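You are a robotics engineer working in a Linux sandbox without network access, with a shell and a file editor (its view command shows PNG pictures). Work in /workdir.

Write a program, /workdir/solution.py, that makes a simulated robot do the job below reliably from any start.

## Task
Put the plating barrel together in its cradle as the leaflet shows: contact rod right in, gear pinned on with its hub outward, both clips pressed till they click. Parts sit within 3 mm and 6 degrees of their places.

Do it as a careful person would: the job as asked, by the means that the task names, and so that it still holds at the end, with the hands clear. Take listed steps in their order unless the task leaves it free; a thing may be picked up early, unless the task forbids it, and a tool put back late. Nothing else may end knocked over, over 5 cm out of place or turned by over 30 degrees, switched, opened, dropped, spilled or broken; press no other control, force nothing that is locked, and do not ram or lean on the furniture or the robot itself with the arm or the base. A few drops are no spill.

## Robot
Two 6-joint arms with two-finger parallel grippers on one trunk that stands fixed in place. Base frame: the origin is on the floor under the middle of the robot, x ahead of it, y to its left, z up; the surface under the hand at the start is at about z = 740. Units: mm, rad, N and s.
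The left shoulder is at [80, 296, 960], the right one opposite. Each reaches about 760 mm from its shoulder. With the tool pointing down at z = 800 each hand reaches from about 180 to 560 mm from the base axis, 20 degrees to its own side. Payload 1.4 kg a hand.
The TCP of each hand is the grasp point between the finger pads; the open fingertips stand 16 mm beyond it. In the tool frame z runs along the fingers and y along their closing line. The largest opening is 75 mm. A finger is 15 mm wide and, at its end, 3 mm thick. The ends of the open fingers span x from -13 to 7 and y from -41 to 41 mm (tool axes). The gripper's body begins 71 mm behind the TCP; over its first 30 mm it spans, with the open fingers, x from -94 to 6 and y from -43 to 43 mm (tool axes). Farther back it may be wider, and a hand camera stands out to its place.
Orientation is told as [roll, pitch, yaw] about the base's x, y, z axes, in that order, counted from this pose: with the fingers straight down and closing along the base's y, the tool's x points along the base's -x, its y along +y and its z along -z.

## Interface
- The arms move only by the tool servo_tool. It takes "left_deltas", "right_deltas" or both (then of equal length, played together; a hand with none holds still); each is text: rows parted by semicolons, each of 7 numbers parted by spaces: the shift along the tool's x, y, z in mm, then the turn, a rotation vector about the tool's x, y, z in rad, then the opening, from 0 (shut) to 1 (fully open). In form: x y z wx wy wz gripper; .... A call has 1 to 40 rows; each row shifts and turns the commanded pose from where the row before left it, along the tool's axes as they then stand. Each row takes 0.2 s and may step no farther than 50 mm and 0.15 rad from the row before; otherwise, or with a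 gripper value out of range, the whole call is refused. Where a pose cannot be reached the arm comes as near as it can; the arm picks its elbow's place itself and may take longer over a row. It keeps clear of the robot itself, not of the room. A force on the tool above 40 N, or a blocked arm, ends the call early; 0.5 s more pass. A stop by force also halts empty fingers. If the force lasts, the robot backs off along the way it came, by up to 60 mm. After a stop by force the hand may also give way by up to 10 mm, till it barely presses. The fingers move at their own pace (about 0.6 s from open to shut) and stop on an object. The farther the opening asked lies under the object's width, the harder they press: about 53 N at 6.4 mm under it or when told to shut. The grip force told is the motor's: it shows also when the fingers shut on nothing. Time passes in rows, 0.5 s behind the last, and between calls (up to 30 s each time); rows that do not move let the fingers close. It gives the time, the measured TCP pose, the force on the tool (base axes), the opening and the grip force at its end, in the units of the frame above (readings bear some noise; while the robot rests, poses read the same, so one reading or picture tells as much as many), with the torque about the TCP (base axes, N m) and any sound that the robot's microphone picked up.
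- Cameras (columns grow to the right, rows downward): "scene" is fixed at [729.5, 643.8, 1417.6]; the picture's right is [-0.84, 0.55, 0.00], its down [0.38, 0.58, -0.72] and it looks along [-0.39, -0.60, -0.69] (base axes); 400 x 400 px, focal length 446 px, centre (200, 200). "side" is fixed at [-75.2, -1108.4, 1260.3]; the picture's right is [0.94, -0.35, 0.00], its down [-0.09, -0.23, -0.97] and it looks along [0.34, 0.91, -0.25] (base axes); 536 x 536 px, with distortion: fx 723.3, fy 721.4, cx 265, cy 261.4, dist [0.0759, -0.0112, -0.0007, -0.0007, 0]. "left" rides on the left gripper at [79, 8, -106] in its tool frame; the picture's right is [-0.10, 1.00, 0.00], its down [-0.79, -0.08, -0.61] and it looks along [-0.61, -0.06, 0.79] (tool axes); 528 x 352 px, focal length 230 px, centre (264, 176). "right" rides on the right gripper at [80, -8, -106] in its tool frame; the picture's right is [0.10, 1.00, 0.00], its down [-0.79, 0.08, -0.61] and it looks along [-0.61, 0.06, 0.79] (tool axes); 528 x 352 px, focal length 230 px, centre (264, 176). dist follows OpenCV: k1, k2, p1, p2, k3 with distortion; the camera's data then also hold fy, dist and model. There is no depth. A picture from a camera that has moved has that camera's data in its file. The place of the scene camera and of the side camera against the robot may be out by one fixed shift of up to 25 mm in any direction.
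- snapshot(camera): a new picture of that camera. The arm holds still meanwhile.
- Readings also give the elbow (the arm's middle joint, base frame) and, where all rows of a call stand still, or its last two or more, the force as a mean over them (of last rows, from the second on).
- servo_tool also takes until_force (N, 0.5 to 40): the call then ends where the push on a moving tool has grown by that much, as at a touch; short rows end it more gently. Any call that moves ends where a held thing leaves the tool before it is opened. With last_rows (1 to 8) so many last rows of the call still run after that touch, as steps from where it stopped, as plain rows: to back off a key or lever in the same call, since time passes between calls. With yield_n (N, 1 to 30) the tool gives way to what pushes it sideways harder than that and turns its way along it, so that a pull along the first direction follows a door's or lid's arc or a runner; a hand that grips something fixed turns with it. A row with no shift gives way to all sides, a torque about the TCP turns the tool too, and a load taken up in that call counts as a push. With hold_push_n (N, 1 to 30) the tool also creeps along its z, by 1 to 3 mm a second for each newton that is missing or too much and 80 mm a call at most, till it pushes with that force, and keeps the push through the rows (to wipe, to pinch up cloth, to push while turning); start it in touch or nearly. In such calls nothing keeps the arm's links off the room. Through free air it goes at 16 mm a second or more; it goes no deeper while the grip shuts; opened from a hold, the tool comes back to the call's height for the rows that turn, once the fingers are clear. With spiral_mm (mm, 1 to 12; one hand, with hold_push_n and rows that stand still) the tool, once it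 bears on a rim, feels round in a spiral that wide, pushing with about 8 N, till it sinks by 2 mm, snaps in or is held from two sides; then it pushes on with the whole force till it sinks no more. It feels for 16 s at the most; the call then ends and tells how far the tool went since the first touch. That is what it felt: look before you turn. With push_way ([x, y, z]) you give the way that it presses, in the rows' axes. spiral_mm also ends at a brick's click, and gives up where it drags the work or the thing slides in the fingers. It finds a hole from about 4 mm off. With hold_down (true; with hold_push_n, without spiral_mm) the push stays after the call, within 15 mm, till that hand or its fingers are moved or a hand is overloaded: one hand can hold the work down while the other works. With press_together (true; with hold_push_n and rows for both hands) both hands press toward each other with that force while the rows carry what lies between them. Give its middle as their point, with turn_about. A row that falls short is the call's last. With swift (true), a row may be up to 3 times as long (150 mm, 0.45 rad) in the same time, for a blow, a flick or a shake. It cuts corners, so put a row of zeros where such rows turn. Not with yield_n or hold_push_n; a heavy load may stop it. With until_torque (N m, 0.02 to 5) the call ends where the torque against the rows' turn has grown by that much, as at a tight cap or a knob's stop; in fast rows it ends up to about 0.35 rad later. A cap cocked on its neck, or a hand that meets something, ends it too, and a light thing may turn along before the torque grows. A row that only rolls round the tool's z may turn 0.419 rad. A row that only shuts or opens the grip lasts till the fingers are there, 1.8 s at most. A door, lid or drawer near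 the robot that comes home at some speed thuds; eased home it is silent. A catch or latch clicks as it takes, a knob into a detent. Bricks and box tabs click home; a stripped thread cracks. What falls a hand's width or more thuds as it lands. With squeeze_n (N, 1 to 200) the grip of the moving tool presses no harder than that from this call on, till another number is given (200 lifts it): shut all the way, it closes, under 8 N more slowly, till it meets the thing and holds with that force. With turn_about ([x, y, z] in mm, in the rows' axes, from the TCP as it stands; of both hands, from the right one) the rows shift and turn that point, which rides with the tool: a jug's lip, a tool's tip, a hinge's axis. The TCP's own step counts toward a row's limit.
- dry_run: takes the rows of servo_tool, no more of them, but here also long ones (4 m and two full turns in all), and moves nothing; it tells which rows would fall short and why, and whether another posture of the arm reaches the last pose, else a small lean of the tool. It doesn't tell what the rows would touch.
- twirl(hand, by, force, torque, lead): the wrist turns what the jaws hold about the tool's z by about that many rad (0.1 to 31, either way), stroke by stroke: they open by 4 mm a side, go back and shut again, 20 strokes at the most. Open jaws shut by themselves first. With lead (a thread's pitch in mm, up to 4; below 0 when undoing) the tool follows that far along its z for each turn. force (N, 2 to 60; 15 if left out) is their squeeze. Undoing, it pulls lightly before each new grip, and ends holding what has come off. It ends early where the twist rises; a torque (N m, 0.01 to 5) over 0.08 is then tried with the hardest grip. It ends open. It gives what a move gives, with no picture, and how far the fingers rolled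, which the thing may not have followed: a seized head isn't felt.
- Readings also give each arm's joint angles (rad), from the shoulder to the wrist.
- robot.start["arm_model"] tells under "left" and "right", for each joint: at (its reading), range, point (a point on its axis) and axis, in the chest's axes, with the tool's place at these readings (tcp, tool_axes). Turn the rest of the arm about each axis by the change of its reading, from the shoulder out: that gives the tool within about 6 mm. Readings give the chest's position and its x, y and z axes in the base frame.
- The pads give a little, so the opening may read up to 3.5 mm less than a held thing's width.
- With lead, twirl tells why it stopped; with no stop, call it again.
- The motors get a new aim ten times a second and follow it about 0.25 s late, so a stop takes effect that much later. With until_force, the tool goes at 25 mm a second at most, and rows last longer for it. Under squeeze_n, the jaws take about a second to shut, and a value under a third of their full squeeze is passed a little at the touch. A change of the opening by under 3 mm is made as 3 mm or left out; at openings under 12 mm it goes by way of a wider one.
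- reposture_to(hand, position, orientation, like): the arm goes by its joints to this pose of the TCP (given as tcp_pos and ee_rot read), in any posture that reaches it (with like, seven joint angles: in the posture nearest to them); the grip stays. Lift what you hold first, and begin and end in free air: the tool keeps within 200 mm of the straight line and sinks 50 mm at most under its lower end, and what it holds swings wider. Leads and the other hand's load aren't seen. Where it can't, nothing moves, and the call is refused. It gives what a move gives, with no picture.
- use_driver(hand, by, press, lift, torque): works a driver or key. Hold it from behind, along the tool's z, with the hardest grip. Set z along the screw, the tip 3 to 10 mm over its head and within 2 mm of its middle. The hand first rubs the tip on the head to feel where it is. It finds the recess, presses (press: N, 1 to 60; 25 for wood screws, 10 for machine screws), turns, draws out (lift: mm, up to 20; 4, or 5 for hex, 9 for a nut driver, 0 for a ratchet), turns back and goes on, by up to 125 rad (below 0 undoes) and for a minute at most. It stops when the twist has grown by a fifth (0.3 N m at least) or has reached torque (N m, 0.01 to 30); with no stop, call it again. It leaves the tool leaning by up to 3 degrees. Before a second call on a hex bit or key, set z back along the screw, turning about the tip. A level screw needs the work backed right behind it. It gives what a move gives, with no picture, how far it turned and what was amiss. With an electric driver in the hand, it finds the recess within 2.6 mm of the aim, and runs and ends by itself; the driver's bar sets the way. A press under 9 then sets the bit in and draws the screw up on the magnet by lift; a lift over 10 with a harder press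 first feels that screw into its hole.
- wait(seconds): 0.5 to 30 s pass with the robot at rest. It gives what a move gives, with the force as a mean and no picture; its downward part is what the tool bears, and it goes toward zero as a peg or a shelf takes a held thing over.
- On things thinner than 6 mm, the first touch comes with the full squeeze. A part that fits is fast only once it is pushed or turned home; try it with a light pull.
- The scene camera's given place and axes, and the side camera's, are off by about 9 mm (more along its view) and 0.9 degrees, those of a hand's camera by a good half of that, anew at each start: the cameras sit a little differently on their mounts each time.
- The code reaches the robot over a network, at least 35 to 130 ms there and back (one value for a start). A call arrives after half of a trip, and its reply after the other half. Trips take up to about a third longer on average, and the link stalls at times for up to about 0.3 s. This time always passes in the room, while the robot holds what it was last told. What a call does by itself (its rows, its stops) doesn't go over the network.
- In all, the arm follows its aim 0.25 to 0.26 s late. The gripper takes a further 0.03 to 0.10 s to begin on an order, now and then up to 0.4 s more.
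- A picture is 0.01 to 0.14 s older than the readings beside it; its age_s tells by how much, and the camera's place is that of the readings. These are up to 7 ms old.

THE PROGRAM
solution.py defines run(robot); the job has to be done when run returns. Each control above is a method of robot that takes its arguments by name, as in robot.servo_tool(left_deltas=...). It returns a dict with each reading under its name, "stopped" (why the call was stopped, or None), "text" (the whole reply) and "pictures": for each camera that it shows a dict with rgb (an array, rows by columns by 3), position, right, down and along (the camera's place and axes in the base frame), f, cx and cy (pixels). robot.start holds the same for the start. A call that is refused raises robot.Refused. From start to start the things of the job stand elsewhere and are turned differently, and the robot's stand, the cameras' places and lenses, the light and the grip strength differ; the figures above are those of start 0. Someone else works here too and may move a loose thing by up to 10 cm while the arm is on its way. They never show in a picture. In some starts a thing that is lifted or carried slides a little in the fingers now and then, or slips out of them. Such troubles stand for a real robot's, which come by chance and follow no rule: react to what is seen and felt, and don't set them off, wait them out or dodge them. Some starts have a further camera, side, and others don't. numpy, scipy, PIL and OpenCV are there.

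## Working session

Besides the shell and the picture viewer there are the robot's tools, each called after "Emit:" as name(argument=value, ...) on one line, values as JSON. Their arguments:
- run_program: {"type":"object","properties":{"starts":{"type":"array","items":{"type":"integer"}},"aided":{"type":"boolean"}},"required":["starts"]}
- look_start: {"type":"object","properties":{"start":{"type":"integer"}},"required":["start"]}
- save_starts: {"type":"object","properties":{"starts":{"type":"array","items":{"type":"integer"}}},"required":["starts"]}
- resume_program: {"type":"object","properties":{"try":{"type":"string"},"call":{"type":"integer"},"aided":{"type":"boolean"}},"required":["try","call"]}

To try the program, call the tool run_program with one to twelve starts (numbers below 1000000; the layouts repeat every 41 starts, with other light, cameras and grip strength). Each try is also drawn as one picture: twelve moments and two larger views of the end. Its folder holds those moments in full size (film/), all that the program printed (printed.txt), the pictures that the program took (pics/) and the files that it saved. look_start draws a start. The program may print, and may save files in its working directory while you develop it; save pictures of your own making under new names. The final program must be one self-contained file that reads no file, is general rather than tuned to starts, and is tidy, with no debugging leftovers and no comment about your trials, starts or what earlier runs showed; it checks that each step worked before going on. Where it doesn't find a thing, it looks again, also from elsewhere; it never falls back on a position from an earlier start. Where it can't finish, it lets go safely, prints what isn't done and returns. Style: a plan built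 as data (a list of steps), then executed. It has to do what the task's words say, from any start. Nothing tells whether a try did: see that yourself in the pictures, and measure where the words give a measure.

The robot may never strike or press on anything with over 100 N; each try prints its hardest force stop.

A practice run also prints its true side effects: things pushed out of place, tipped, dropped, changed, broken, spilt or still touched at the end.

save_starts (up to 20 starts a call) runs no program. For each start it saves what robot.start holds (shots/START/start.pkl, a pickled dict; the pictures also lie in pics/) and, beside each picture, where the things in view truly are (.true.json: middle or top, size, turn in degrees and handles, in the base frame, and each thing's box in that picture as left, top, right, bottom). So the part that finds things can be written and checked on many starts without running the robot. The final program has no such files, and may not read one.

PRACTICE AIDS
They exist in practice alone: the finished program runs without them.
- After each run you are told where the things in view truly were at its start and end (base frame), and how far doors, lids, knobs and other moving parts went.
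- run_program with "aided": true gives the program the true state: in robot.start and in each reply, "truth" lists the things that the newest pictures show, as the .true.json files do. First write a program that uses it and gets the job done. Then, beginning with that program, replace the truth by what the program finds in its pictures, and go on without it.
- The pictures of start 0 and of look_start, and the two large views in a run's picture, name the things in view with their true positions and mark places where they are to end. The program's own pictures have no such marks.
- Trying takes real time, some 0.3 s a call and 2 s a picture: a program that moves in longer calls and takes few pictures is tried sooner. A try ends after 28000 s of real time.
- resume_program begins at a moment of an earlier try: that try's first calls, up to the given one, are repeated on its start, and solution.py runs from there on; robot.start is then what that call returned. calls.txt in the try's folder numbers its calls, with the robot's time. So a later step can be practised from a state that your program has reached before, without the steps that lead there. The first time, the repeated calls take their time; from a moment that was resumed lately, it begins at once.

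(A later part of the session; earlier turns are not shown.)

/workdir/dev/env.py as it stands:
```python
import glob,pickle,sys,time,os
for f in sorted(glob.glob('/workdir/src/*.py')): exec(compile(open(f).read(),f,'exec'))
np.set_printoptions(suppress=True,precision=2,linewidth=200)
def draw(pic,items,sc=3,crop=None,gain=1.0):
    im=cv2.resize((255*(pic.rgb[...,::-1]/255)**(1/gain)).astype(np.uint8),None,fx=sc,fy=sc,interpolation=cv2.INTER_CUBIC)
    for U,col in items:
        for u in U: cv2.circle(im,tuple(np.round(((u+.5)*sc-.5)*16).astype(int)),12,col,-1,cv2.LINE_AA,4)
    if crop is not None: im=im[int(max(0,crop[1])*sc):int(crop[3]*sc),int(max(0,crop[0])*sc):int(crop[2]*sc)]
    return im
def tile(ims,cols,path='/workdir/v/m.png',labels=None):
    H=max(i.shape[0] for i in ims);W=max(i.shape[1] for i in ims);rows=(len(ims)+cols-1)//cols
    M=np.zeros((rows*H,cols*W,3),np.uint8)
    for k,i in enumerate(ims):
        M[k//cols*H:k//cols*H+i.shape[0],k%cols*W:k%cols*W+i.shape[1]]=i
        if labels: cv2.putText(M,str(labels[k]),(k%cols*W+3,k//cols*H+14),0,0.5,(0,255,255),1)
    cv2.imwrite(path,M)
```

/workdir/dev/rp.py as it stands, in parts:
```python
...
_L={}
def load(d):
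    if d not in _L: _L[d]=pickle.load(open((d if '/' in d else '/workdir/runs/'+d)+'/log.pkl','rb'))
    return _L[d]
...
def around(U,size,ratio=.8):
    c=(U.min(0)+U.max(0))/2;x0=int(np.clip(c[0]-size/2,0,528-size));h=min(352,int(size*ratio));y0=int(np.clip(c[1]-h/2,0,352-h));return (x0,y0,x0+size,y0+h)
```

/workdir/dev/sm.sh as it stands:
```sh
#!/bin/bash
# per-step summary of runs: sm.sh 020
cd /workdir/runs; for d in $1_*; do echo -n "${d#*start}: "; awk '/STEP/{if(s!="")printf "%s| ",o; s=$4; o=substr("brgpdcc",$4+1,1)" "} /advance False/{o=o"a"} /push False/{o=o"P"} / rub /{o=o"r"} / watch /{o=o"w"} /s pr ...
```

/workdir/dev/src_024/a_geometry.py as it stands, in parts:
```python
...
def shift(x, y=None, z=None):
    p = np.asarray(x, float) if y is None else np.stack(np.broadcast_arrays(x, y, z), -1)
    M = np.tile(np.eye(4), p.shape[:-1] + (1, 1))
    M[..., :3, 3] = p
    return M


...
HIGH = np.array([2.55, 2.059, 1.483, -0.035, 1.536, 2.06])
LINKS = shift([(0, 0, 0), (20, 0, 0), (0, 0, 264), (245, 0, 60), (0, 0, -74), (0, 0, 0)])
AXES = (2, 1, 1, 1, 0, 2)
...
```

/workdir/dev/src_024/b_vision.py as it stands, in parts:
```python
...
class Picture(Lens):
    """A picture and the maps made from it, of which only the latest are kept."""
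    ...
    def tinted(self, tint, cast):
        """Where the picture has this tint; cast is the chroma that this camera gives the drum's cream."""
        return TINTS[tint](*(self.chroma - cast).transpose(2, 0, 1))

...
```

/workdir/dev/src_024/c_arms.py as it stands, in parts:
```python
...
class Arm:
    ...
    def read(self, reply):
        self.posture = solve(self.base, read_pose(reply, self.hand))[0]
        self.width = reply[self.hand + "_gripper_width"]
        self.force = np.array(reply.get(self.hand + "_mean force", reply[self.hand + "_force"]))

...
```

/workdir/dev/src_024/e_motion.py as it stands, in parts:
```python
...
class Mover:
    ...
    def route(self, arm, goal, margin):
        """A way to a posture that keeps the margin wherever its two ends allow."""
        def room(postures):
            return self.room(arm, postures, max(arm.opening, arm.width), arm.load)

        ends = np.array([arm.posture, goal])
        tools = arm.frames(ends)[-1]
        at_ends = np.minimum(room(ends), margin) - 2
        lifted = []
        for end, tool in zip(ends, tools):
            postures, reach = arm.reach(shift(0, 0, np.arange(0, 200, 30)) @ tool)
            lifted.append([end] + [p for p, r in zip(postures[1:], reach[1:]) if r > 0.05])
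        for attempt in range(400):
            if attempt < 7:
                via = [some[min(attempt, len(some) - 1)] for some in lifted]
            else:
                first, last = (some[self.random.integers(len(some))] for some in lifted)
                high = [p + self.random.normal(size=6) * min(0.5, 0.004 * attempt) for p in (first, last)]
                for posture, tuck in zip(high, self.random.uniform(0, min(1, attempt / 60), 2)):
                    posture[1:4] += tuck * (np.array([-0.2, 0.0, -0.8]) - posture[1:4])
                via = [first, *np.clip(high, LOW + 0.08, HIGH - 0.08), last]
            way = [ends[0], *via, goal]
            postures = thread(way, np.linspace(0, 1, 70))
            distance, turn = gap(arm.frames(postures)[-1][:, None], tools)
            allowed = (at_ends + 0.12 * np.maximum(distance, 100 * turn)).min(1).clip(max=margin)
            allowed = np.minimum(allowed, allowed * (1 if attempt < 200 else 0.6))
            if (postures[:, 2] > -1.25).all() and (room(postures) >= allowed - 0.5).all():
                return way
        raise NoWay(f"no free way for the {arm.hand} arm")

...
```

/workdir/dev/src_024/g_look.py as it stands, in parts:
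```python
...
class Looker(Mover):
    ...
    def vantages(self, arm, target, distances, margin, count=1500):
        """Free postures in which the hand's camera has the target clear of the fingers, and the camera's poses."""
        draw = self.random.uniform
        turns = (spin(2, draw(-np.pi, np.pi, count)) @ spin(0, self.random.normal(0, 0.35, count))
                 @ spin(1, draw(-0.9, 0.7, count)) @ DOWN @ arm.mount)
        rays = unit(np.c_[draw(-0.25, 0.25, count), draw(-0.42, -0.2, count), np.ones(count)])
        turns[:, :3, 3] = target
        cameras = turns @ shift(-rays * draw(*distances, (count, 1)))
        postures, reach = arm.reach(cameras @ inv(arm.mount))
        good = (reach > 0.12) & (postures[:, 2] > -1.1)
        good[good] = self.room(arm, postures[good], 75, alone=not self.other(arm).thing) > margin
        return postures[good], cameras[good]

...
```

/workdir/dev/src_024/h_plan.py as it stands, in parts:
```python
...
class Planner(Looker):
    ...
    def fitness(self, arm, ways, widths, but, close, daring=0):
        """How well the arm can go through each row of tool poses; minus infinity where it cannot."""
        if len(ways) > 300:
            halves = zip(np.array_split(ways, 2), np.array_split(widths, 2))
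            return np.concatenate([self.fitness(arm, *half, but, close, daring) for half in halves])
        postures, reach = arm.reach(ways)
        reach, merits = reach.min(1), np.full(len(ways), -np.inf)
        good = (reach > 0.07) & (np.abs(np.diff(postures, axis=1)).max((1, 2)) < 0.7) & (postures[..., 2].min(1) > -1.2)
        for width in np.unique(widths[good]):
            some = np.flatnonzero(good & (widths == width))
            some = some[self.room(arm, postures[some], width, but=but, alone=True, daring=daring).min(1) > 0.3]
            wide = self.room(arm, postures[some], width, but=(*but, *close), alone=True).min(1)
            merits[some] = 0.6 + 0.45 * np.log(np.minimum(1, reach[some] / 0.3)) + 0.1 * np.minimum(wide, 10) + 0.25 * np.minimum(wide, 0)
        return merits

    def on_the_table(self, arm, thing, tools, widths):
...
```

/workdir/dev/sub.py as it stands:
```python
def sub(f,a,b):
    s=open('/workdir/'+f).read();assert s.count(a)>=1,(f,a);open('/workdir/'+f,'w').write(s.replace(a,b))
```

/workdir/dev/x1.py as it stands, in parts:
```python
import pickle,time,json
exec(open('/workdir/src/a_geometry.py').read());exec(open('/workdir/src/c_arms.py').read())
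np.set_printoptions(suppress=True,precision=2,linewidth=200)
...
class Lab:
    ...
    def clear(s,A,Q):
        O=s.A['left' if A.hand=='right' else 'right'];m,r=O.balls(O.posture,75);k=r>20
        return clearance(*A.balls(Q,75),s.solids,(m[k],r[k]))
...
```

```bash
cd /workdir; sed -n '/STEP 4/,/STEP 6/p' runs/024_start70/trace.txt | grep -v "truth\|  up" | cut -c1-210 | tail -75 | head -50; bash dev/sm.sh 024; bash dev/sm.sh 023
```

```text
863 2627s  held 0.34 tip [0.3 0.2 -0.1] turn [-0.1 0.4 -0.1] w 13.3 
863 2627s  drum 0.42/249 ribs 2.8 mouth [0.6 2.6 0.2] [-0.0 -0.1 -0.0]
863 2627s  measured True ERR [0.9 -3.3 -1.9]
865 2634s  drum 0.47/209 ribs 0.0 mouth [-1.6 -1.1 -0.3] [0.3 0.0 -0.1]
867 2638s  drum 0.45/252 ribs 0.0 mouth [-1.1 -0.9 0.1] [0.1 -0.2 -0.1]
868 2644s  watch 0.45/93[-0.3 0.7 0.6] 0.43/73[-0.7 0.7 0.2] tip [0.4 0.8 -0.9] turn [0.4 -1.7 0.1] ERR [0.8 -1.7 -1.8]
870 2646s   move 18:18.3[-0.0 -0.4]F-1 x2 aside [0.0 0.0 0.0] trim [0.1 1.2 -0.6]
873 2649s  advance False 15:17.0[-0.3 -0.2]F4 13:15.3[2.0 0.2]F3 10:14.9[2.7 0.1]F8
875 2652s   move 20:20.3[-1.0 -0.4]F-1 x2 aside [1.6 0.0 0.0] trim [0.1 1.4 -0.6]
878 2654s  advance False 18:19.2[-1.2 -0.3]F1 15:16.7[-1.3 -0.9]F5 13:15.5[0.4 0.2]F8
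880 2657s   move 20:18.2[1.8 0.6]F3 x2 aside [-1.6 0.0 0.0] trim [-0.8 0.9 -0.6]
885 2662s  advance False 18:17.7[1.8 0.4]F3 15:17.2[1.7 1.1]F5 13:15.4[4.1 0.3]F4 10:15.0[3.0 1.0]F3 8:14.3[3.0 0.8]F9
887 2664s   move 20:19.0[-4.8 -0.9]F0 x2 aside [3.2 0.0 0.0] trim [-1.6 0.7 -0.5]
891 2668s  advance False 18:16.8[-3.4 -1.4]F2 15:16.8[-1.2 -0.6]F3 13:15.4[-0.0 -0.5]F5 10:14.4[4.9 2.0]F8
893 2670s   move 20:18.0[-0.1 -0.1]F2 x2 aside [-3.2 0.0 0.0] trim [-2.1 1.5 -0.6]
897 2674s  advance False 18:17.5[0.0 -0.2]F4 15:16.1[1.4 -0.3]F4 13:16.3[0.4 0.2]F2 10:14.5[2.5 0.1]F9
898 2675s   move 21:19.5[-0.5 -2.0]F-2 x1 aside [-3.2 0.0 0.0] trim [0.0 0.0 0.0]
900 2678s   move 25:25.1[-1.2 -0.9]F-1 x2 aside [0.0 0.0 0.0] trim [1.1 0.8 -0.1]
901 2678s  held 0.37 tip [-1.3 0.3 -0.6] turn [0.1 -0.5 0.1] w 13.3 
901 2678s  drum 0.42/247 ribs 4.4 mouth [0.5 4.0 0.1] [0.1 -0.2 -0.1]
901 2678s  measured True ERR [1.1 -3.4 -0.7]
903 2684s  drum 0.49/218 ribs 0.0 mouth [-1.6 -1.0 -0.2] [0.1 0.1 -0.2]
905 2689s  drum 0.48/187 ribs 0.0 mouth [-1.7 -1.0 -0.3] [-0.1 0.1 -0.4]
906 2696s  watch 0.41/79[-0.3 0.8 0.4] 0.34/73[-0.5 0.4 0.8] tip [0.3 1.0 -1.4] turn [0.2 0.6 -0.2] ERR [1.5 -2.4 -3.1]
910 2700s   move 18:16.0[-0.2 -0.5]F4 x4 aside [0.0 0.0 0.0] trim [3.7 3.9 -0.1]
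913 2703s  advance False 15:14.6[1.9 0.1]F3 13:13.9[1.7 1.2]F1 10:13.5[3.0 0.1]F7
914 2705s   move 19:18.5[0.5 0.4]F-2 x1 aside [1.6 0.0 0.0] trim [1.4 3.1 -0.1]
918 2708s  advance False 16:17.1[0.4 0.0]F1 14:14.5[0.7 0.3]F4 11:13.9[2.8 0.6]F4 9:12.8[4.1 1.2]F9
920 2711s   move 19:16.2[0.8 0.6]F1 x2 aside [-1.6 0.0 0.0] trim [-4.1 0.9 -0.1]
924 2715s  advance False 16:15.9[0.4 0.4]F4 14:15.3[0.7 0.4]F5 11:14.8[-0.1 -0.4]F2 9:14.2[-0.1 -0.3]F7
926 2717s   move 19:17.7[-2.8 -0.2]F1 x2 aside [3.2 0.0 0.0] trim [-0.8 2.0 -0.0]
929 2720s  advance False 16:15.4[-2.1 -0.8]F3 14:14.3[1.4 0.7]F6 11:13.5[2.2 0.8]F7
931 2722s   move 19:16.8[1.2 -0.2]F2 x2 aside [-3.2 0.0 0.0] trim [-3.4 1.0 -0.1]
934 2725s  advance False 16:16.3[0.9 -0.5]F4 14:15.1[1.0 0.0]F5 11:14.7[0.8 0.1]F5
935 2726s   move 21:18.5[-0.3 -2.2]F-1 x1 aside [-3.2 0.0 0.0] trim [0.0 0.0 0.0]
935 2726s TROUBLE Trouble('the clip would not go in')
937 2729s put away
939 2736s  held 0.33 tip [-0.7 -0.8 -0.3] turn [0.0 -0.4 -0.6] w 13.3 
949 2746s  lower -0.1 miss [-0.6 0.3 0.1] F [-4 0 2]
951 2749s  grip 33 -> 33.2
954 2753s locate clip 0.67 [-11 -293 -54] [ 0.  -2.9 -0.9]
954 2753s choose right direct merit 1.2 width 14 lean 25 spot cpu 665
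957 2768s  pregrasp q 0.46 [4.0 -0.2 0.1][-0.1 0.7 -0.7] [ 0.4  1.1 -0.8]
964 2776s  lower 1.1 miss [-0.3 1.2 -1.1] F [-3 0 2]
965 2777s  grip 0 -> 13.3
969 2787s   move 25:26.2[-1.1 -0.4]F-1 x2 aside [0.0 0.0 0.0] trim [3.4 2.2 2.7]
970 2787s  held 0.34 tip [-0.0 0.0 0.1] turn [-0.0 -0.5 0.1] w 13.3 
970 2787s  drum 0.43/251 ribs 2.3 mouth [0.1 2.9 0.2] [0.1 -0.2 -0.1]
970 2787s  measured True ERR [1.9 -2.3 -1.1]
973 2791s   move 19:20.8[0.9 0.6]F0 x3 aside [0.0 0.0 0.0] trim [3.8 2.4 2.7]
62: b TKTKTKTKTKTKTKT| r Twaaaaaaawaaaaaaaaaaaaaaaaawaaaaaaaa| g TdTw| p Td| d TTw| c Ta| c KTKTdTdTdTdTdTdT  2188s
64: b TTTTTTTT| r Tw| g Tw| p dTd| d Tw| c T| c KTKTKTKTKTKTKTKT  2515s
65: b TTTTTTTT| r Twp| g TTTTTTTT| p dTd| d TTTw| c TTw| c KTdTd  3889s
68: b TKTKTKTKTKTKTKT| r TwTw| g TKTdw| p Tdw| d TTw| c TdTdTdw| c dTTKTKTKTKTKTKT  2036s
70: b TTTTTTTT| r Twp| g Tw| p Td| d TTTTTTTT| c TaaaaawaaaaawaaaaaTaaaaaw| c dTKTdTKTdTdTTT  3166s
71: b TTTTTTTT| r Twaaaaaaaaaw| g TKTKTKTKTKTKTKT| p TTTTTTTT| d TTw| c TKTKTdTdTdTdTdT| c dTdw  3039s
72: b TKTKTKTKTKTKTKT| r Tw| g T| p dTw| d Tw| c T| c T  1299s
73: b TTTTTTTT| r TTTTdTTTdT| g Twa| p TT| d Tw| c Tw| c KTKTKTKTKTdTKTdT  1567s
41: b wararar| r wp| g Tdw| p d| d w| c w| c   978s
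45: b w| r w| g | p dTw| d w| c | c w  890s
52: b warp| r w| g | p d| d w| c | c w  800s
53: b war| r w| g | p d| d w| c | c   726s
54: b war| r wp| g w| p d| d w| c w| c d  936s
56: b w| r wp| g | p | d w| c | c d  808s
57: b war| r w| g | p | d w| c | c   803s
58: b wararararar| r wp| g | p dd| d TTTTTTTTTT  929s
59: b w| r w| g | p | d w| c a| c w  693s
61: b w| r Twp| g | p dT| d w| c aa| c w  926s
```

```bash
cd /workdir; export OMP_NUM_THREADS=1; sed -n '/STEP 5/,/STEP 6/p' runs/024_start70/trace.txt | grep -v "truth\|  up" | cut -c1-210 | sed -n '10,24p;72,100p'; python dev/ov.py 024_start70 862 864 866 902 c2
```

```text
808 2561s choose right direct merit 1.6 width 14 lean 23 spot cpu 656
810 2566s  pregrasp q 0.58 [0.4 -0.7 0.0][-0.5 0.2 0.1] [ 0.2 -0.6  0.3]
816 2573s  lower 1.2 miss [-0.7 -0.3 -1.2] F [-0 0 1]
817 2574s  grip 0 -> 13.3
821 2585s   move 25:22.8[-0.9 -1.1]F1 x2 aside [0.0 0.0 0.0] trim [1.3 1.8 3.0]
822 2585s  held 0.40 tip [-0.0 0.0 -0.1] turn [-0.1 0.2 0.2] w 13.3 
822 2585s  drum 0.41/254 ribs -3.7 mouth [0.0 -1.1 1.3] [0.2 -0.2 0.2]
822 2585s  measured True ERR [0.3 3.2 -1.3]
824 2588s   move 19:18.7[-0.6 -0.1]F-0 x2 aside [0.0 0.0 0.0] trim [2.2 2.4 2.9]
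825 2588s  drum 0.41/251 ribs -2.0 mouth [0.2 -0.2 0.7] [0.1 -0.1 0.2]
826 2589s   move 18:18.6[-0.4 0.5]F-0 x1 aside [0.0 0.0 0.0] trim [2.2 2.4 2.9]
830 2593s  advance False 15:17.7[0.1 0.6]F1 13:15.3[1.4 0.5]F4 10:14.0[2.4 0.5]F6 8:13.5[2.2 0.9]F6
832 2596s   move 19:21.5[-0.1 0.5]F-1 x2 aside [1.6 0.0 0.0] trim [-0.0 0.6 3.0]
837 2601s  advance False 17:20.8[-0.3 -0.3]F2 14:17.8[-0.3 0.2]F0 12:15.4[-1.1 -0.8]F4 9:14.4[0.2 -0.4]F3 7:13.4[1.9 -0.3]F5
839 2603s   move 19:17.4[-2.2 -1.2]F1 x2 aside [-1.6 0.0 0.0] trim [0.1 1.4 3.0]
954 2753s locate clip 0.67 [-11 -293 -54] [ 0.  -2.9 -0.9]
954 2753s choose right direct merit 1.2 width 14 lean 25 spot cpu 665
957 2768s  pregrasp q 0.46 [4.0 -0.2 0.1][-0.1 0.7 -0.7] [ 0.4  1.1 -0.8]
964 2776s  lower 1.1 miss [-0.3 1.2 -1.1] F [-3 0 2]
965 2777s  grip 0 -> 13.3
969 2787s   move 25:26.2[-1.1 -0.4]F-1 x2 aside [0.0 0.0 0.0] trim [3.4 2.2 2.7]
970 2787s  held 0.34 tip [-0.0 0.0 0.1] turn [-0.0 -0.5 0.1] w 13.3 
970 2787s  drum 0.43/251 ribs 2.3 mouth [0.1 2.9 0.2] [0.1 -0.2 -0.1]
970 2787s  measured True ERR [1.9 -2.3 -1.1]
973 2791s   move 19:20.8[0.9 0.6]F0 x3 aside [0.0 0.0 0.0] trim [3.8 2.4 2.7]
974 2791s  drum 0.44/253 ribs 4.9 mouth [-0.1 6.1 0.4] [0.0 -0.3 -0.1]
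975 2792s   move 18:19.8[-0.2 -0.6]F0 x1 aside [0.0 0.0 0.0] trim [3.8 2.4 2.7]
979 2796s  advance False 15:18.0[-0.9 -1.0]F0 13:16.3[0.8 -1.5]F4 10:15.2[3.1 -0.2]F4 8:14.1[6.7 1.6]F9
981 2799s   move 20:20.3[-0.0 0.2]F1 x2 aside [1.6 0.0 0.0] trim [1.1 4.1 2.7]
984 2802s  advance False 17:19.0[0.2 0.2]F3 15:17.6[3.3 0.3]F3 12:16.7[4.2 0.7]F7
986 2804s   move 20:20.1[1.4 1.1]F1 x2 aside [-1.6 0.0 0.0] trim [-3.0 2.7 2.8]
991 2809s  advance False 17:19.2[0.6 0.7]F5 15:18.7[0.9 0.4]F5 12:17.9[1.4 0.7]F5 10:17.0[4.3 1.3]F3 7:16.1[4.6 1.1]F9
993 2812s   move 20:20.6[-3.3 1.0]F2 x2 aside [3.2 0.0 0.0] trim [-0.4 2.0 2.9]
996 2815s  advance False 17:19.8[-2.8 0.7]F6 15:17.3[4.1 1.3]F4 12:16.0[5.2 2.1]F7
998 2817s   move 20:20.1[0.5 -0.9]F3 x2 aside [-3.2 0.0 0.0] trim [-4.0 0.6 2.9]
1001 2820s  advance False 17:19.6[0.3 -0.9]F4 15:18.8[0.2 -0.8]F0 12:17.8[2.3 -0.7]F7
1002 2821s   move 21:18.9[5.0 -1.8]F0 x1 aside [-3.2 0.0 0.0] trim [0.0 0.0 0.0]
1004 2823s   move 25:24.6[-0.0 -1.9]F-1 x2 aside [0.0 0.0 0.0] trim [1.0 2.1 0.9]
1005 2823s  held 0.42 tip [-0.2 0.8 -0.1] turn [-0.2 -0.5 0.4] w 13.3 
1005 2823s  drum 0.54/249 ribs 0.0 mouth [-0.3 -0.2 -0.2] [0.2 -0.0 -0.5]
1005 2823s  measured True ERR [2.0 0.2 -0.6]
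1007 2831s  drum 0.56/127 ribs 0.0 mouth [-3.4 -0.9 -0.3] [-0.1 0.1 -0.9]
1009 2838s  drum 0.53/270 ribs 0.0 mouth [-1.5 -0.8 0.2] [-0.0 -0.1 -0.6]
1010 2844s  watch 0.49/84[-0.1 0.9 0.4] 0.44/69[-0.7 0.6 0.3] tip [-2.5 0.1 0.6] turn [0.2 1.0 0.2] ERR [-1.2 0.3 0.1]
```

View /workdir/v/m.png

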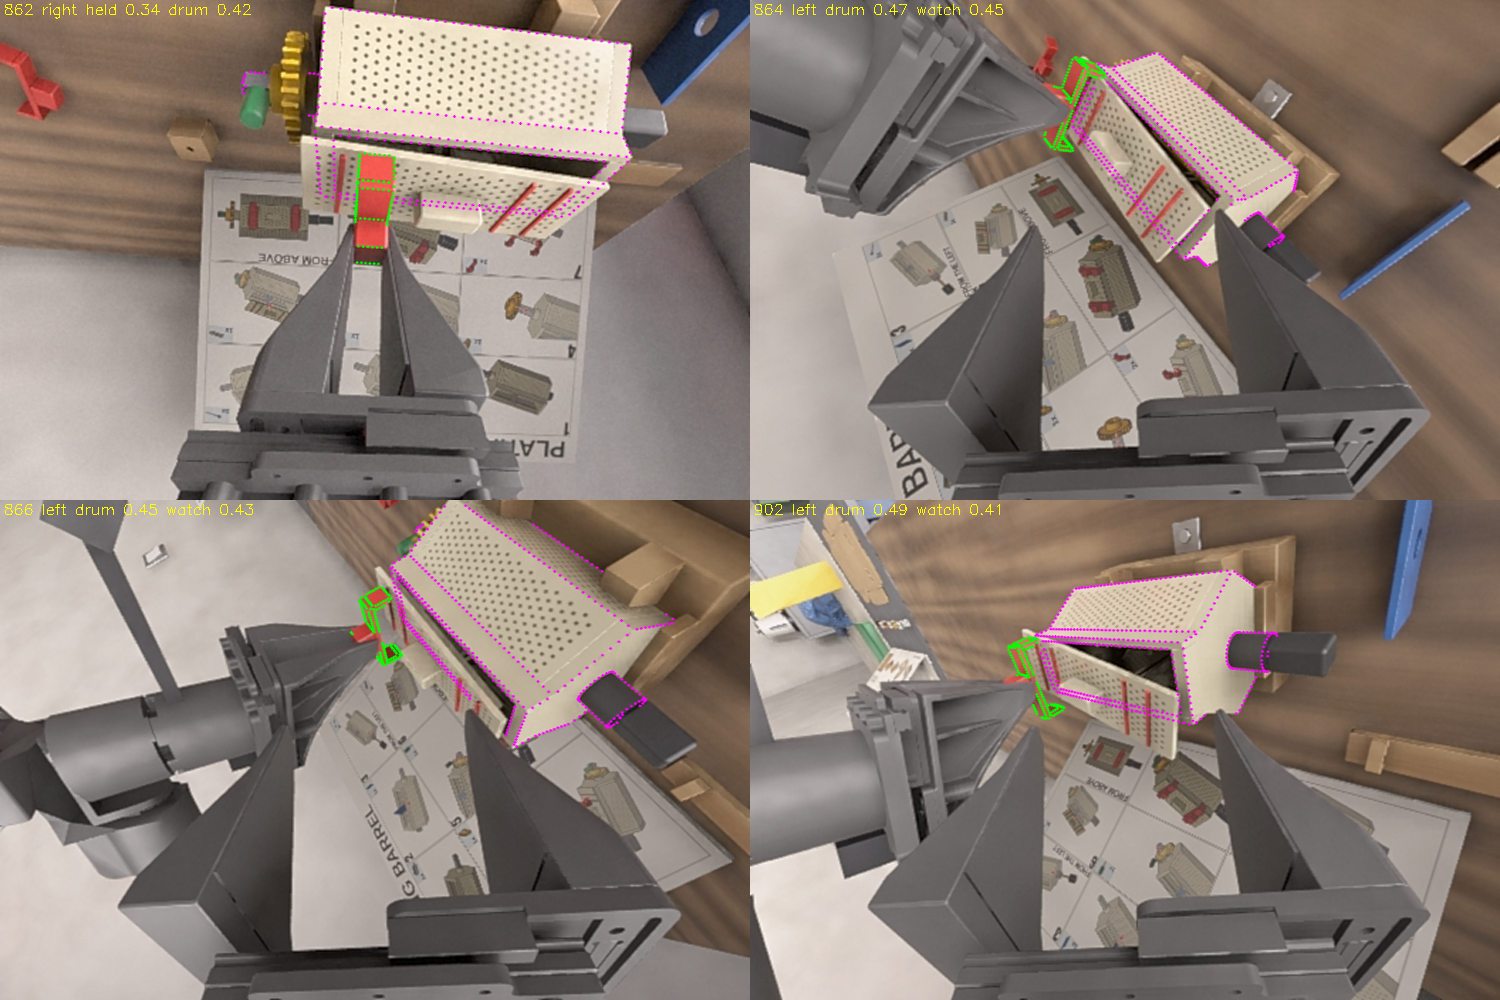

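```bash
cd /workdir; export OMP_NUM_THREADS=1; cat > /tmp/a.py <<'E'
exec(open('/workdir/dev/rp.py').read())
ims=[];lab=[]
for run,lo,hi in (('62',60,70),('72',63,72),('65',52,127),('68',53,62),('71',55,76),('73',52,85)):
    d='024_start'+run;L=load(d);best=None
    for n in L['notes']:
        if n.get('tag')=='snap' and lo<=n['pic']<=hi:
            pic=Picture(L['log'][n['pic']][2]['pictures'][n['hand']]);m=pic.tinted('blue',tuple(n['cast']))
            k,lb,st,c=cv2.connectedComponentsWithStats(m.astype(np.uint8))
            tr=[t for t in L['log'][n['pic']][2].get('truth',[]) if t['name']=='baffle plate']
            if k>1 and tr:
                j=1+st[1:,4].argmax()
                if st[j,4]<9000 and (best is None or st[j,4]>best[0]): best=(st[j,4],n['pic'],pic,c[j])
    if best:
        ims.append(draw(best[2],[],2.5,around(np.array([best[3]]),200),1.3));lab.append('%s %d'%(run,best[1]))
    _L.clear()
tile(ims,3,labels=lab)
E
python /tmp/a.py
```

```text
(no output)
```

View /workdir/v/m.png

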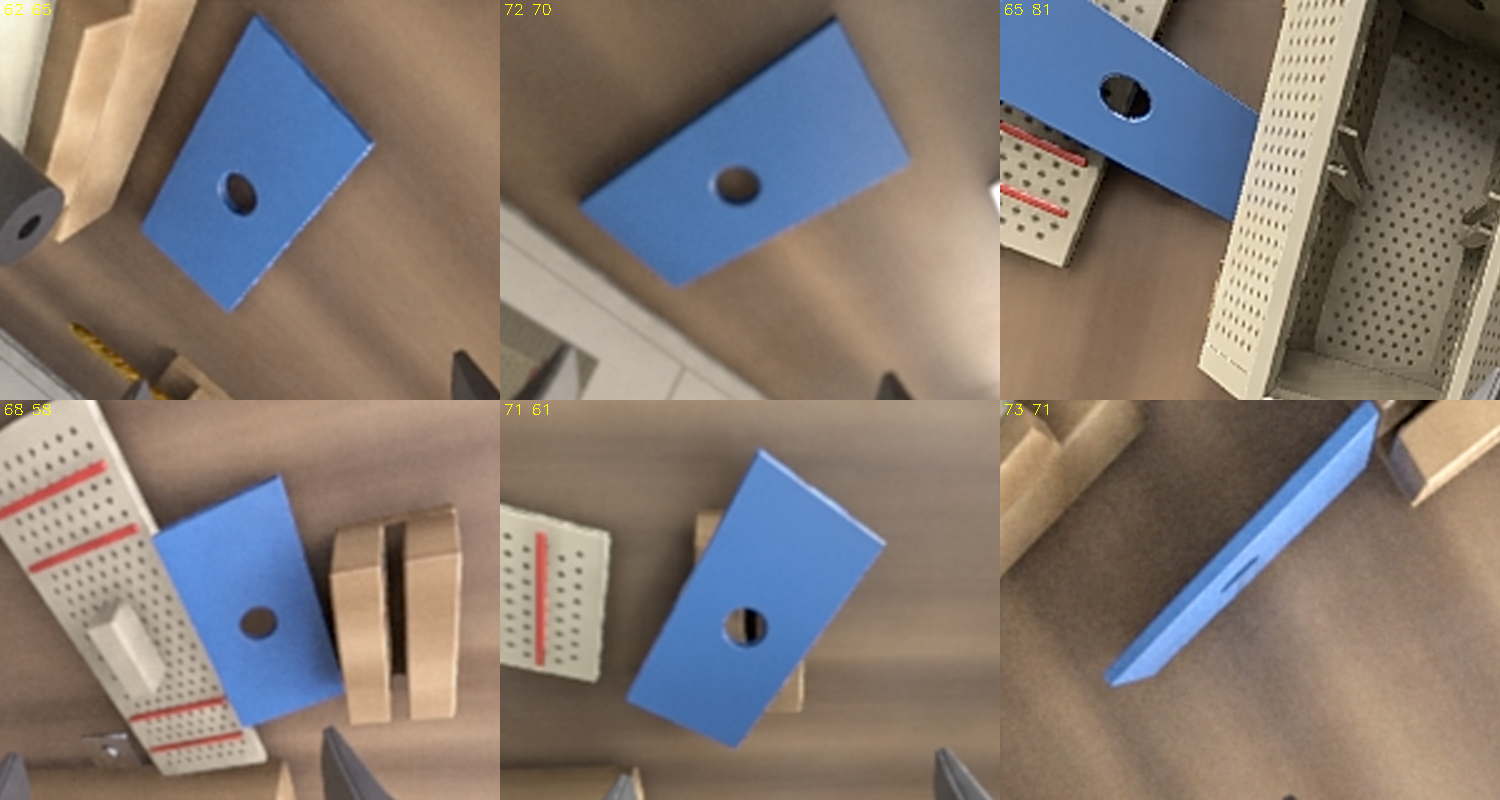

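```bash
cd /workdir; export OMP_NUM_THREADS=1; cat > /tmp/a.py <<'E'
import cv2,numpy as np
for name,c,h in (('62',[(257,14),(373,145),(229,312),(142,231)],(238,193)),('72',[(836,18),(911,160),(677,288),(581,205)],(736,185)),('68',[(154,538),(278,474),(343,692),(243,728)],(258,623)),('71',[(761,449),(885,543),(737,749),(628,699)],(745,627))):
    H=cv2.getPerspectiveTransform(np.float32(c),np.float32([(-20.2,40.4),(20.2,40.4),(20.2,-40.4),(-20.2,-40.4)]))
    print(name,cv2.perspectiveTransform(np.float32([[h]]),H))
E
python /tmp/a.py; cat dev/t16.py
```

```text
62 [[[-0.73652744 -0.14440766]]]
72 [[[-0.02606225 -0.8335652 ]]]
68 [[[ 0.06498626 -0.28271586]]]
71 [[[-0.43613124 -0.29734302]]]
exec(open('/workdir/dev/env.py').read())
sys.path.insert(0,'/workdir/dev');from layouts import layout
NAMES={'baffle plate':BAFFLE,'contact rod':ROD,'drive gear':GEAR,'lock pin':PIN,'barrel door':DOOR,'door clip':CLIP}
def truepose(name,t):
    k=NAMES[name];y=t['yaw']*DEG+{BAFFLE:np.pi/2,ROD:-np.pi/2,GEAR:0,PIN:-np.pi/2,DOOR:np.pi/2,CLIP:np.pi/2}[k];r=k.rests[0]
    return shift(t['centre'][0],t['centre'][1],740)@spin(2,y)@shift(-put(r,k.middle)*[1,1,0])@r
class Rb: pass
def world(n,cls):
    r=Rb();r.start=pickle.load(open(f'/workdir/shots/{n}/start.pkl','rb'));P=cls(r);D,th=layout(n);P.drum=shift(*D,808);P.fixtures.update(drum=(DRUM,P.drum),jig=(JIG,P.drum));del P.fixtures['unknown']
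    P.fixtures['leaflet']=(LEAFLET,shift(D[0]+max([140]+[t['centre'][0]-D[0]+25 for k in('lock pin','door clip','barrel door') for t in th.get(k,[]) if t['centre'][1]-D[1]>-200]),D[1]+20,740))
    th.setdefault('baffle plate',[dict(centre=D+[-120,130],yaw=-90)]);th.setdefault('contact rod',[dict(centre=D+[100,173.5],yaw=90)])
    for name,k in NAMES.items():
        for thing,t in zip([x for x in P.things if x.kind is k],th.get(name,[])):
            thing.pose=truepose(name,t);thing.trust=.5
            if k.holder: P.fixtures[k.name+' holder']=(k.holder,thing.pose)
    return P
if __name__=='__main__':
  for n in eval(sys.argv[1]):
    P=world(n,Planner);o=f'{n:2d} {P.drum[0,3]:.0f},{P.drum[1,3]:4.0f}';t0=time.time()
    for step,thing in zip(PLAN,P.things):
        for _ in range(3):
            try: c,direct=P.choose(thing,step)
            except Trouble: o+=' |FAIL';break
            T=thing.pose@step.kind.grips[c.grip];lean=np.degrees(np.arcsin(-T[2,0]))
            o+=f' |{step.kind.name[0]}{step.kind.widths[c.grip]:.0f} {c.arm.hand[0].upper()}{lean:3.0f} {c.merit:3.1f}'+('' if direct else '>')
            if direct: break
            thing.pose=c.goal;thing.detours+=1
        thing.pose=P.drum@step.seat;thing.state='placed'
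    print(o,'%.0fs'%(time.time()-t0),flush=True)
```

```bash
cd /workdir; export OMP_NUM_THREADS=1; python dev/t16.py "range(0,41,2)" > /tmp/before.txt 2>&1; cat > /tmp/e.py <<'E'
exec(open('/workdir/dev/sub.py').read())
sub('src/a_geometry.py','''LINKS = shift(''','''STRETCHED = -0.8    # with the elbow straighter than this the arm trembles, and reads forces that aren't there
LINKS = shift(''')
sub('src/e_motion.py','''        lifted = []
''','''        straightest, lifted = min(STRETCHED, ends[:, 2].min() - 0.04), []
''')
sub('src/e_motion.py','''reach[1:]) if r > 0.05])''','''reach[1:]) if r > 0.05 and p[2] > straightest])''')
sub('src/e_motion.py','''(postures[:, 2] > -1.25).all()''','''postures[:, 2].min() > straightest''')
sub('src/g_look.py','''(postures[:, 2] > -1.1)''','''(postures[:, 2] > STRETCHED)''')
sub('src/h_plan.py','''        good = (reach > 0.07) & (np.abs(np.diff(postures, axis=1)).max((1, 2)) < 0.7) & (postures[..., 2].min(1) > -1.2)
''','''        good = (reach > 0.07) & (np.abs(np.diff(postures, axis=1)).max((1, 2)) < 0.7)
''')
sub('src/h_plan.py','''0.25 * np.minimum(wide, 0)
        return merits
''','''0.25 * np.minimum(wide, 0)
        return merits - 8 * np.maximum(0, STRETCHED - postures[..., 2].min(1))
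''')
E
python /tmp/e.py; python dev/t16.py "range(0,41,2)" > /tmp/after.txt 2>&1; paste -d'\n' /tmp/before.txt /tmp/after.txt
```

```text
Still running in the background as job /tmp/bash_jobs.1000/0d0f058f6366 (pid 19541).
```

```bash
cat /tmp/bash_jobs.1000/0d0f058f6366/stdout
```

```text
 0 495, 100 |b4 L 24 2.2 |c6 L 21 1.0 |g26 R-36 1.4 |p13 R 30 1.8> |p13 R 30 1.5 |d32 L 12 1.5 |c16 L 24 1.5 |c16 L 42 0.6 22s
 0 495, 100 |b4 L 24 2.2 |c6 L 21 1.0 |g26 R-36 1.4 |p13 R 30 1.8> |p13 R 30 1.5 |d32 L 12 1.5 |c16 L 24 1.5 |c16 L 42 0.6 25s
 2 445,   0 |b4 L 24 2.2 |c18 L 30 2.1 |g26 R 42 1.7 |p13 R 30 2.0> |p13 R 30 1.7 |d12 L 18 1.8 |c16 R 18 1.7 |c16 R 24 1.3 25s
 2 445,   0 |b4 L 24 2.2 |c18 L 30 2.1 |g26 R 42 1.7 |p13 R 30 2.0> |p13 R 30 1.7 |d12 L 18 1.8 |c16 R 18 1.7 |c16 R 30 1.1 25s
 4 445, -50 |b4 R 24 2.2 |c18 L 30 2.1 |g26 R 42 1.8 |p41 R 36 0.7> |p13 R 36 1.7 |d12 R 12 2.0 |c16 R 12 2.1 |c16 R 18 1.7 22s
 4 445, -50 |b4 R 24 2.2 |c18 L 30 2.1 |g26 R 42 1.8 |p41 R 36 0.7> |p13 R 36 1.7 |d12 R 12 2.0 |c16 R 12 2.1 |c16 R 18 1.7 25s
 6 395, 100 |b4 L 12 2.3 |c18 L 24 1.6 |g26 R-30 1.3 |p19 L 12 1.4> |p13 L 48 1.2 |d12 L 12 2.1 |c16 L 12 2.1 |c16 L  6 1.8 27s
 6 395, 100 |b4 L 12 2.3 |c18 L 24 1.6 |g26 R-30 1.3 |p19 L 12 1.4> |p13 L 48 1.2 |d12 L 12 2.1 |c16 L 12 2.1 |c16 L  6 1.8 27s
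 8 445,  50 |b4 L 24 2.2 |c18 L 30 2.0 |g26 R 42 1.6 |p13 R 42 1.5> |p13 R 30 1.7 |d12 L 12 2.0 |c16 L 12 1.5 |c16 R 36 0.8 26s
 8 445,  50 |b4 L 24 2.2 |c18 L 30 2.0 |g26 R 42 1.6 |p13 R 42 1.5> |p13 R 30 1.7 |d12 L 12 2.0 |c14 L 18 1.4 |c16 R 36 0.8 27s
10 545, 100 |b4 L 36 2.0 |c6 L 21 1.0 |g26 R-36 1.5 |p42 R 48 -1.6> |p13 R 36 1.2 |d32 L 24 1.1 |c14 L 36 0.5 |c14 R 12 1.5> |c14 L 24 1.2 20s
10 545, 100 |b4 L 36 2.0 |c6 L 21 1.0 |g26 R-36 1.5 |p42 R 48 -2.4> |p13 R 36 1.2 |d32 L 24 1.1 |c14 L 36 0.5 |c14 R 12 1.5> |c14 L 24 1.2 23s
12 395,   0 |b4 L 24 2.2 |c18 L 30 2.1 |g26 R 42 1.7 |p7 R  6 1.0> |p13 R 30 1.7 |d32 L 12 1.7 |c14 R 12 1.8 |c16 R 18 1.9 24s
12 395,   0 |b4 L 24 2.2 |c18 L 30 2.1 |g26 R 42 1.7 |p7 R  6 1.0> |p13 R 30 1.7 |d32 L 12 1.7 |c14 R 12 1.8 |c16 R 18 1.9 25s
14 495, -50 |b4 R 24 2.1 |c6 L 21 1.0 |g26 R 42 1.6 |p19 R 30 0.3> |p13 R 36 1.7 |d12 L 42 0.8 |c16 R 18 1.7 |c14 R 24 0.9 21s
14 495, -50 |b4 R 24 2.1 |c6 L 21 1.0 |g26 R 42 1.6 |p7 R 30 0.3> |p13 R 36 1.7 |d12 L 42 0.8 |c16 R 18 1.7 |c16 R 36 0.8 23s
16 395,   0 |b4 L 24 2.2 |c18 L 30 2.1 |g26 R 42 1.8 |p13 R 36 1.7 |d12 R 12 2.1 |c14 R 12 1.7 |c16 R 18 1.8 16s
16 395,   0 |b4 L 24 2.2 |c18 L 30 2.1 |g26 R 42 1.8 |p13 R 36 1.7 |d12 R 12 2.1 |c14 R 12 1.7 |c16 R 18 1.8 16s
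18 395,   0 |b4 L 24 2.2 |c18 L 30 2.1 |g26 R 48 1.5 |p13 R 36 1.7 |d12 L 18 1.7 |c16 R 18 1.9 |c16 R 18 1.8 15s
18 395,   0 |b4 L 24 2.2 |c18 L 30 2.1 |g26 R 48 1.5 |p13 R 36 1.7 |d12 L 18 1.7 |c16 R 18 1.9 |c16 R 18 1.8 15s
20 595,  50 |b4 L 42 1.6 |c6 L 21 0.6 |g26 R 42 1.7 |p7 R 48 -2.4> |p13 R 30 1.3 |d32 L 42 0.5 |c14 R 54 -0.1 |c14 R 18 0.5> |c14 L 36 0.4 23s
20 595,  50 |b4 L 42 1.6 |c6 L 14 0.2 |g26 R 42 1.7 |p7 R 48 -2.5> |p13 R 18 0.7 |d32 L 42 0.5 |c14 R 54 -0.1 |c16 R 18 0.5> |c14 L 36 0.5 24s
22 445, 150 |b4 L 12 2.3 |c18 L 24 1.9 |g26 R-36 1.4 |p7 L 24 -0.1> |p13 L 36 1.7 |d12 L 12 2.1 |c16 L 18 1.9 |c14 L 24 1.2 25s
22 445, 150 |b4 L 12 2.3 |c18 L 24 1.9 |g26 R-36 1.4 |p41 R 36 -0.2> |p13 L 36 1.7 |d12 L 12 2.1 |c16 L 18 1.9 |c14 L 24 1.2 25s
24 495,   0 |b4 R 36 2.1 |c6 L 21 1.0 |g26 R 42 1.7 |p19 R 24 0.8> |p13 R 30 1.7 |d12 L 30 1.1 |c16 R 24 1.4 |c16 R 42 0.5 20s
24 495,   0 |b4 R 36 2.1 |c6 L 21 1.0 |g26 R 42 1.7 |p19 R 30 0.8> |p13 R 30 1.7 |d12 L 36 1.1 |c14 R 24 1.2 |c16 R 42 0.5 20s
26 495,  50 |b4 L 24 2.1 |c6 L 21 1.0 |g26 R 42 1.7 |p13 R 30 1.8> |p13 R 36 1.7 |d12 L 24 1.5 |c14 R 24 0.8 |c16 R 54 0.3 22s
26 495,  50 |b4 L 24 2.1 |c6 L 21 1.0 |g26 R 42 1.7 |p13 R 30 1.8> |p13 R 36 1.7 |d12 L 24 1.5 |c16 R 36 0.8 |c16 R 54 0.3 22s
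28 495, 100 |b4 L 24 2.2 |c6 L 21 1.0 |g26 R-36 1.4 |p13 L-84 -inf |d12 L 12 1.8 |c14 L 36 0.5 |c16 L 42 0.5 14s
28 495, 100 |b4 L 24 2.2 |c6 L 21 1.0 |g26 R-36 1.4 |p13 L-84 -inf |d12 L 12 1.8 |c14 L 36 0.5 |c16 L 42 0.5 14s
30 395, 150 |b4 L 12 2.3 |c18 L 24 1.8 |g26 R-36 1.5 |p13 R 36 1.7 |d12 L 12 2.1 |c14 L 12 1.7 |c16 L 30 1.1 17s
30 395, 150 |b4 L 12 2.3 |c18 L 24 1.8 |g26 R-36 1.5 |p13 R 36 1.7 |d12 L 12 2.1 |c14 L 12 1.7 |c16 L 30 1.1 16s
32 495,  50 |b4 L 24 2.1 |c6 L 21 1.0 |g26 R 42 1.6 |p13 R 36 1.7 |d12 L 24 1.5 |c14 R 24 0.8 |c16 L 36 0.6 14s
32 495,  50 |b4 L 24 2.1 |c6 L 21 1.0 |g26 R 42 1.6 |p13 R 36 1.7 |d12 L 24 1.5 |c16 R 36 0.8 |c16 L 42 0.6 13s
34 495,   0 |b4 R 36 2.1 |c6 L 21 1.0 |g26 R 42 1.8 |p13 R 30 2.0> |p13 R 36 1.7 |d12 L 36 1.1 |c16 R 24 1.4 |c16 R 42 0.5 19s
34 495,   0 |b4 R 36 2.1 |c6 L 21 1.0 |g26 R 42 1.8 |p13 R 30 2.0> |p13 R 36 1.7 |d12 L 36 1.1 |c14 R 24 1.2 |c16 R 42 0.5 21s
36 545, 100 |b4 L 36 2.0 |c6 L 21 1.0 |g26 R-30 1.4 |p41 R 24 1.1> |p13 R 36 1.2 |d12 R 12 1.4> |d32 L 24 1.2 |c14 R 30 0.8> |c14 L 30 0.7 |c14 L 24 1.2 31s
36 545, 100 |b4 L 36 2.0 |c6 L 21 1.0 |g26 R-30 1.4 |p41 R 24 1.1> |p13 R 36 1.2 |d12 R 12 1.4> |d32 L 24 1.2 |c14 R 30 0.8> |c14 L 30 0.7 |c14 L 24 1.2 28s
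38 445,   0 |b4 L 24 2.2 |c18 L 30 2.1 |g26 R 42 1.6 |p13 R 36 1.9> |p13 R 30 1.6 |d12 L 18 1.8 |c14 R 12 1.7 |c16 R 24 1.3 23s
38 445,   0 |b4 L 24 2.2 |c18 L 30 2.1 |g26 R 42 1.6 |p13 R 36 1.9> |p13 R 30 1.6 |d12 L 18 1.8 |c14 R 12 1.7 |c16 R 30 1.1 24s
Traceback (most recent call last):
Traceback (most recent call last):
  File "/workdir/dev/t16.py", line 19, in <module>
  File "/workdir/dev/t16.py", line 19, in <module>
    P=world(n,Planner);o=f'{n:2d} {P.drum[0,3]:.0f},{P.drum[1,3]:4.0f}';t0=time.time()
  File "/workdir/dev/t16.py", line 9, in world
  File "/workdir/dev/t16.py", line 9, in world
    r=Rb();r.start=pickle.load(open(f'/workdir/shots/{n}/start.pkl','rb'));P=cls(r);D,th=layout(n);P.drum=shift(*D,808);P.fixtures.update(drum=(DRUM,P.drum),jig=(JIG,P.drum));del P.fixtures['unknown']
FileNotFoundError: [Errno 2] No such file or directory: '/workdir/shots/40/start.pkl'
FileNotFoundError: [Errno 2] No such file or directory: '/workdir/shots/40/start.pkl'
```

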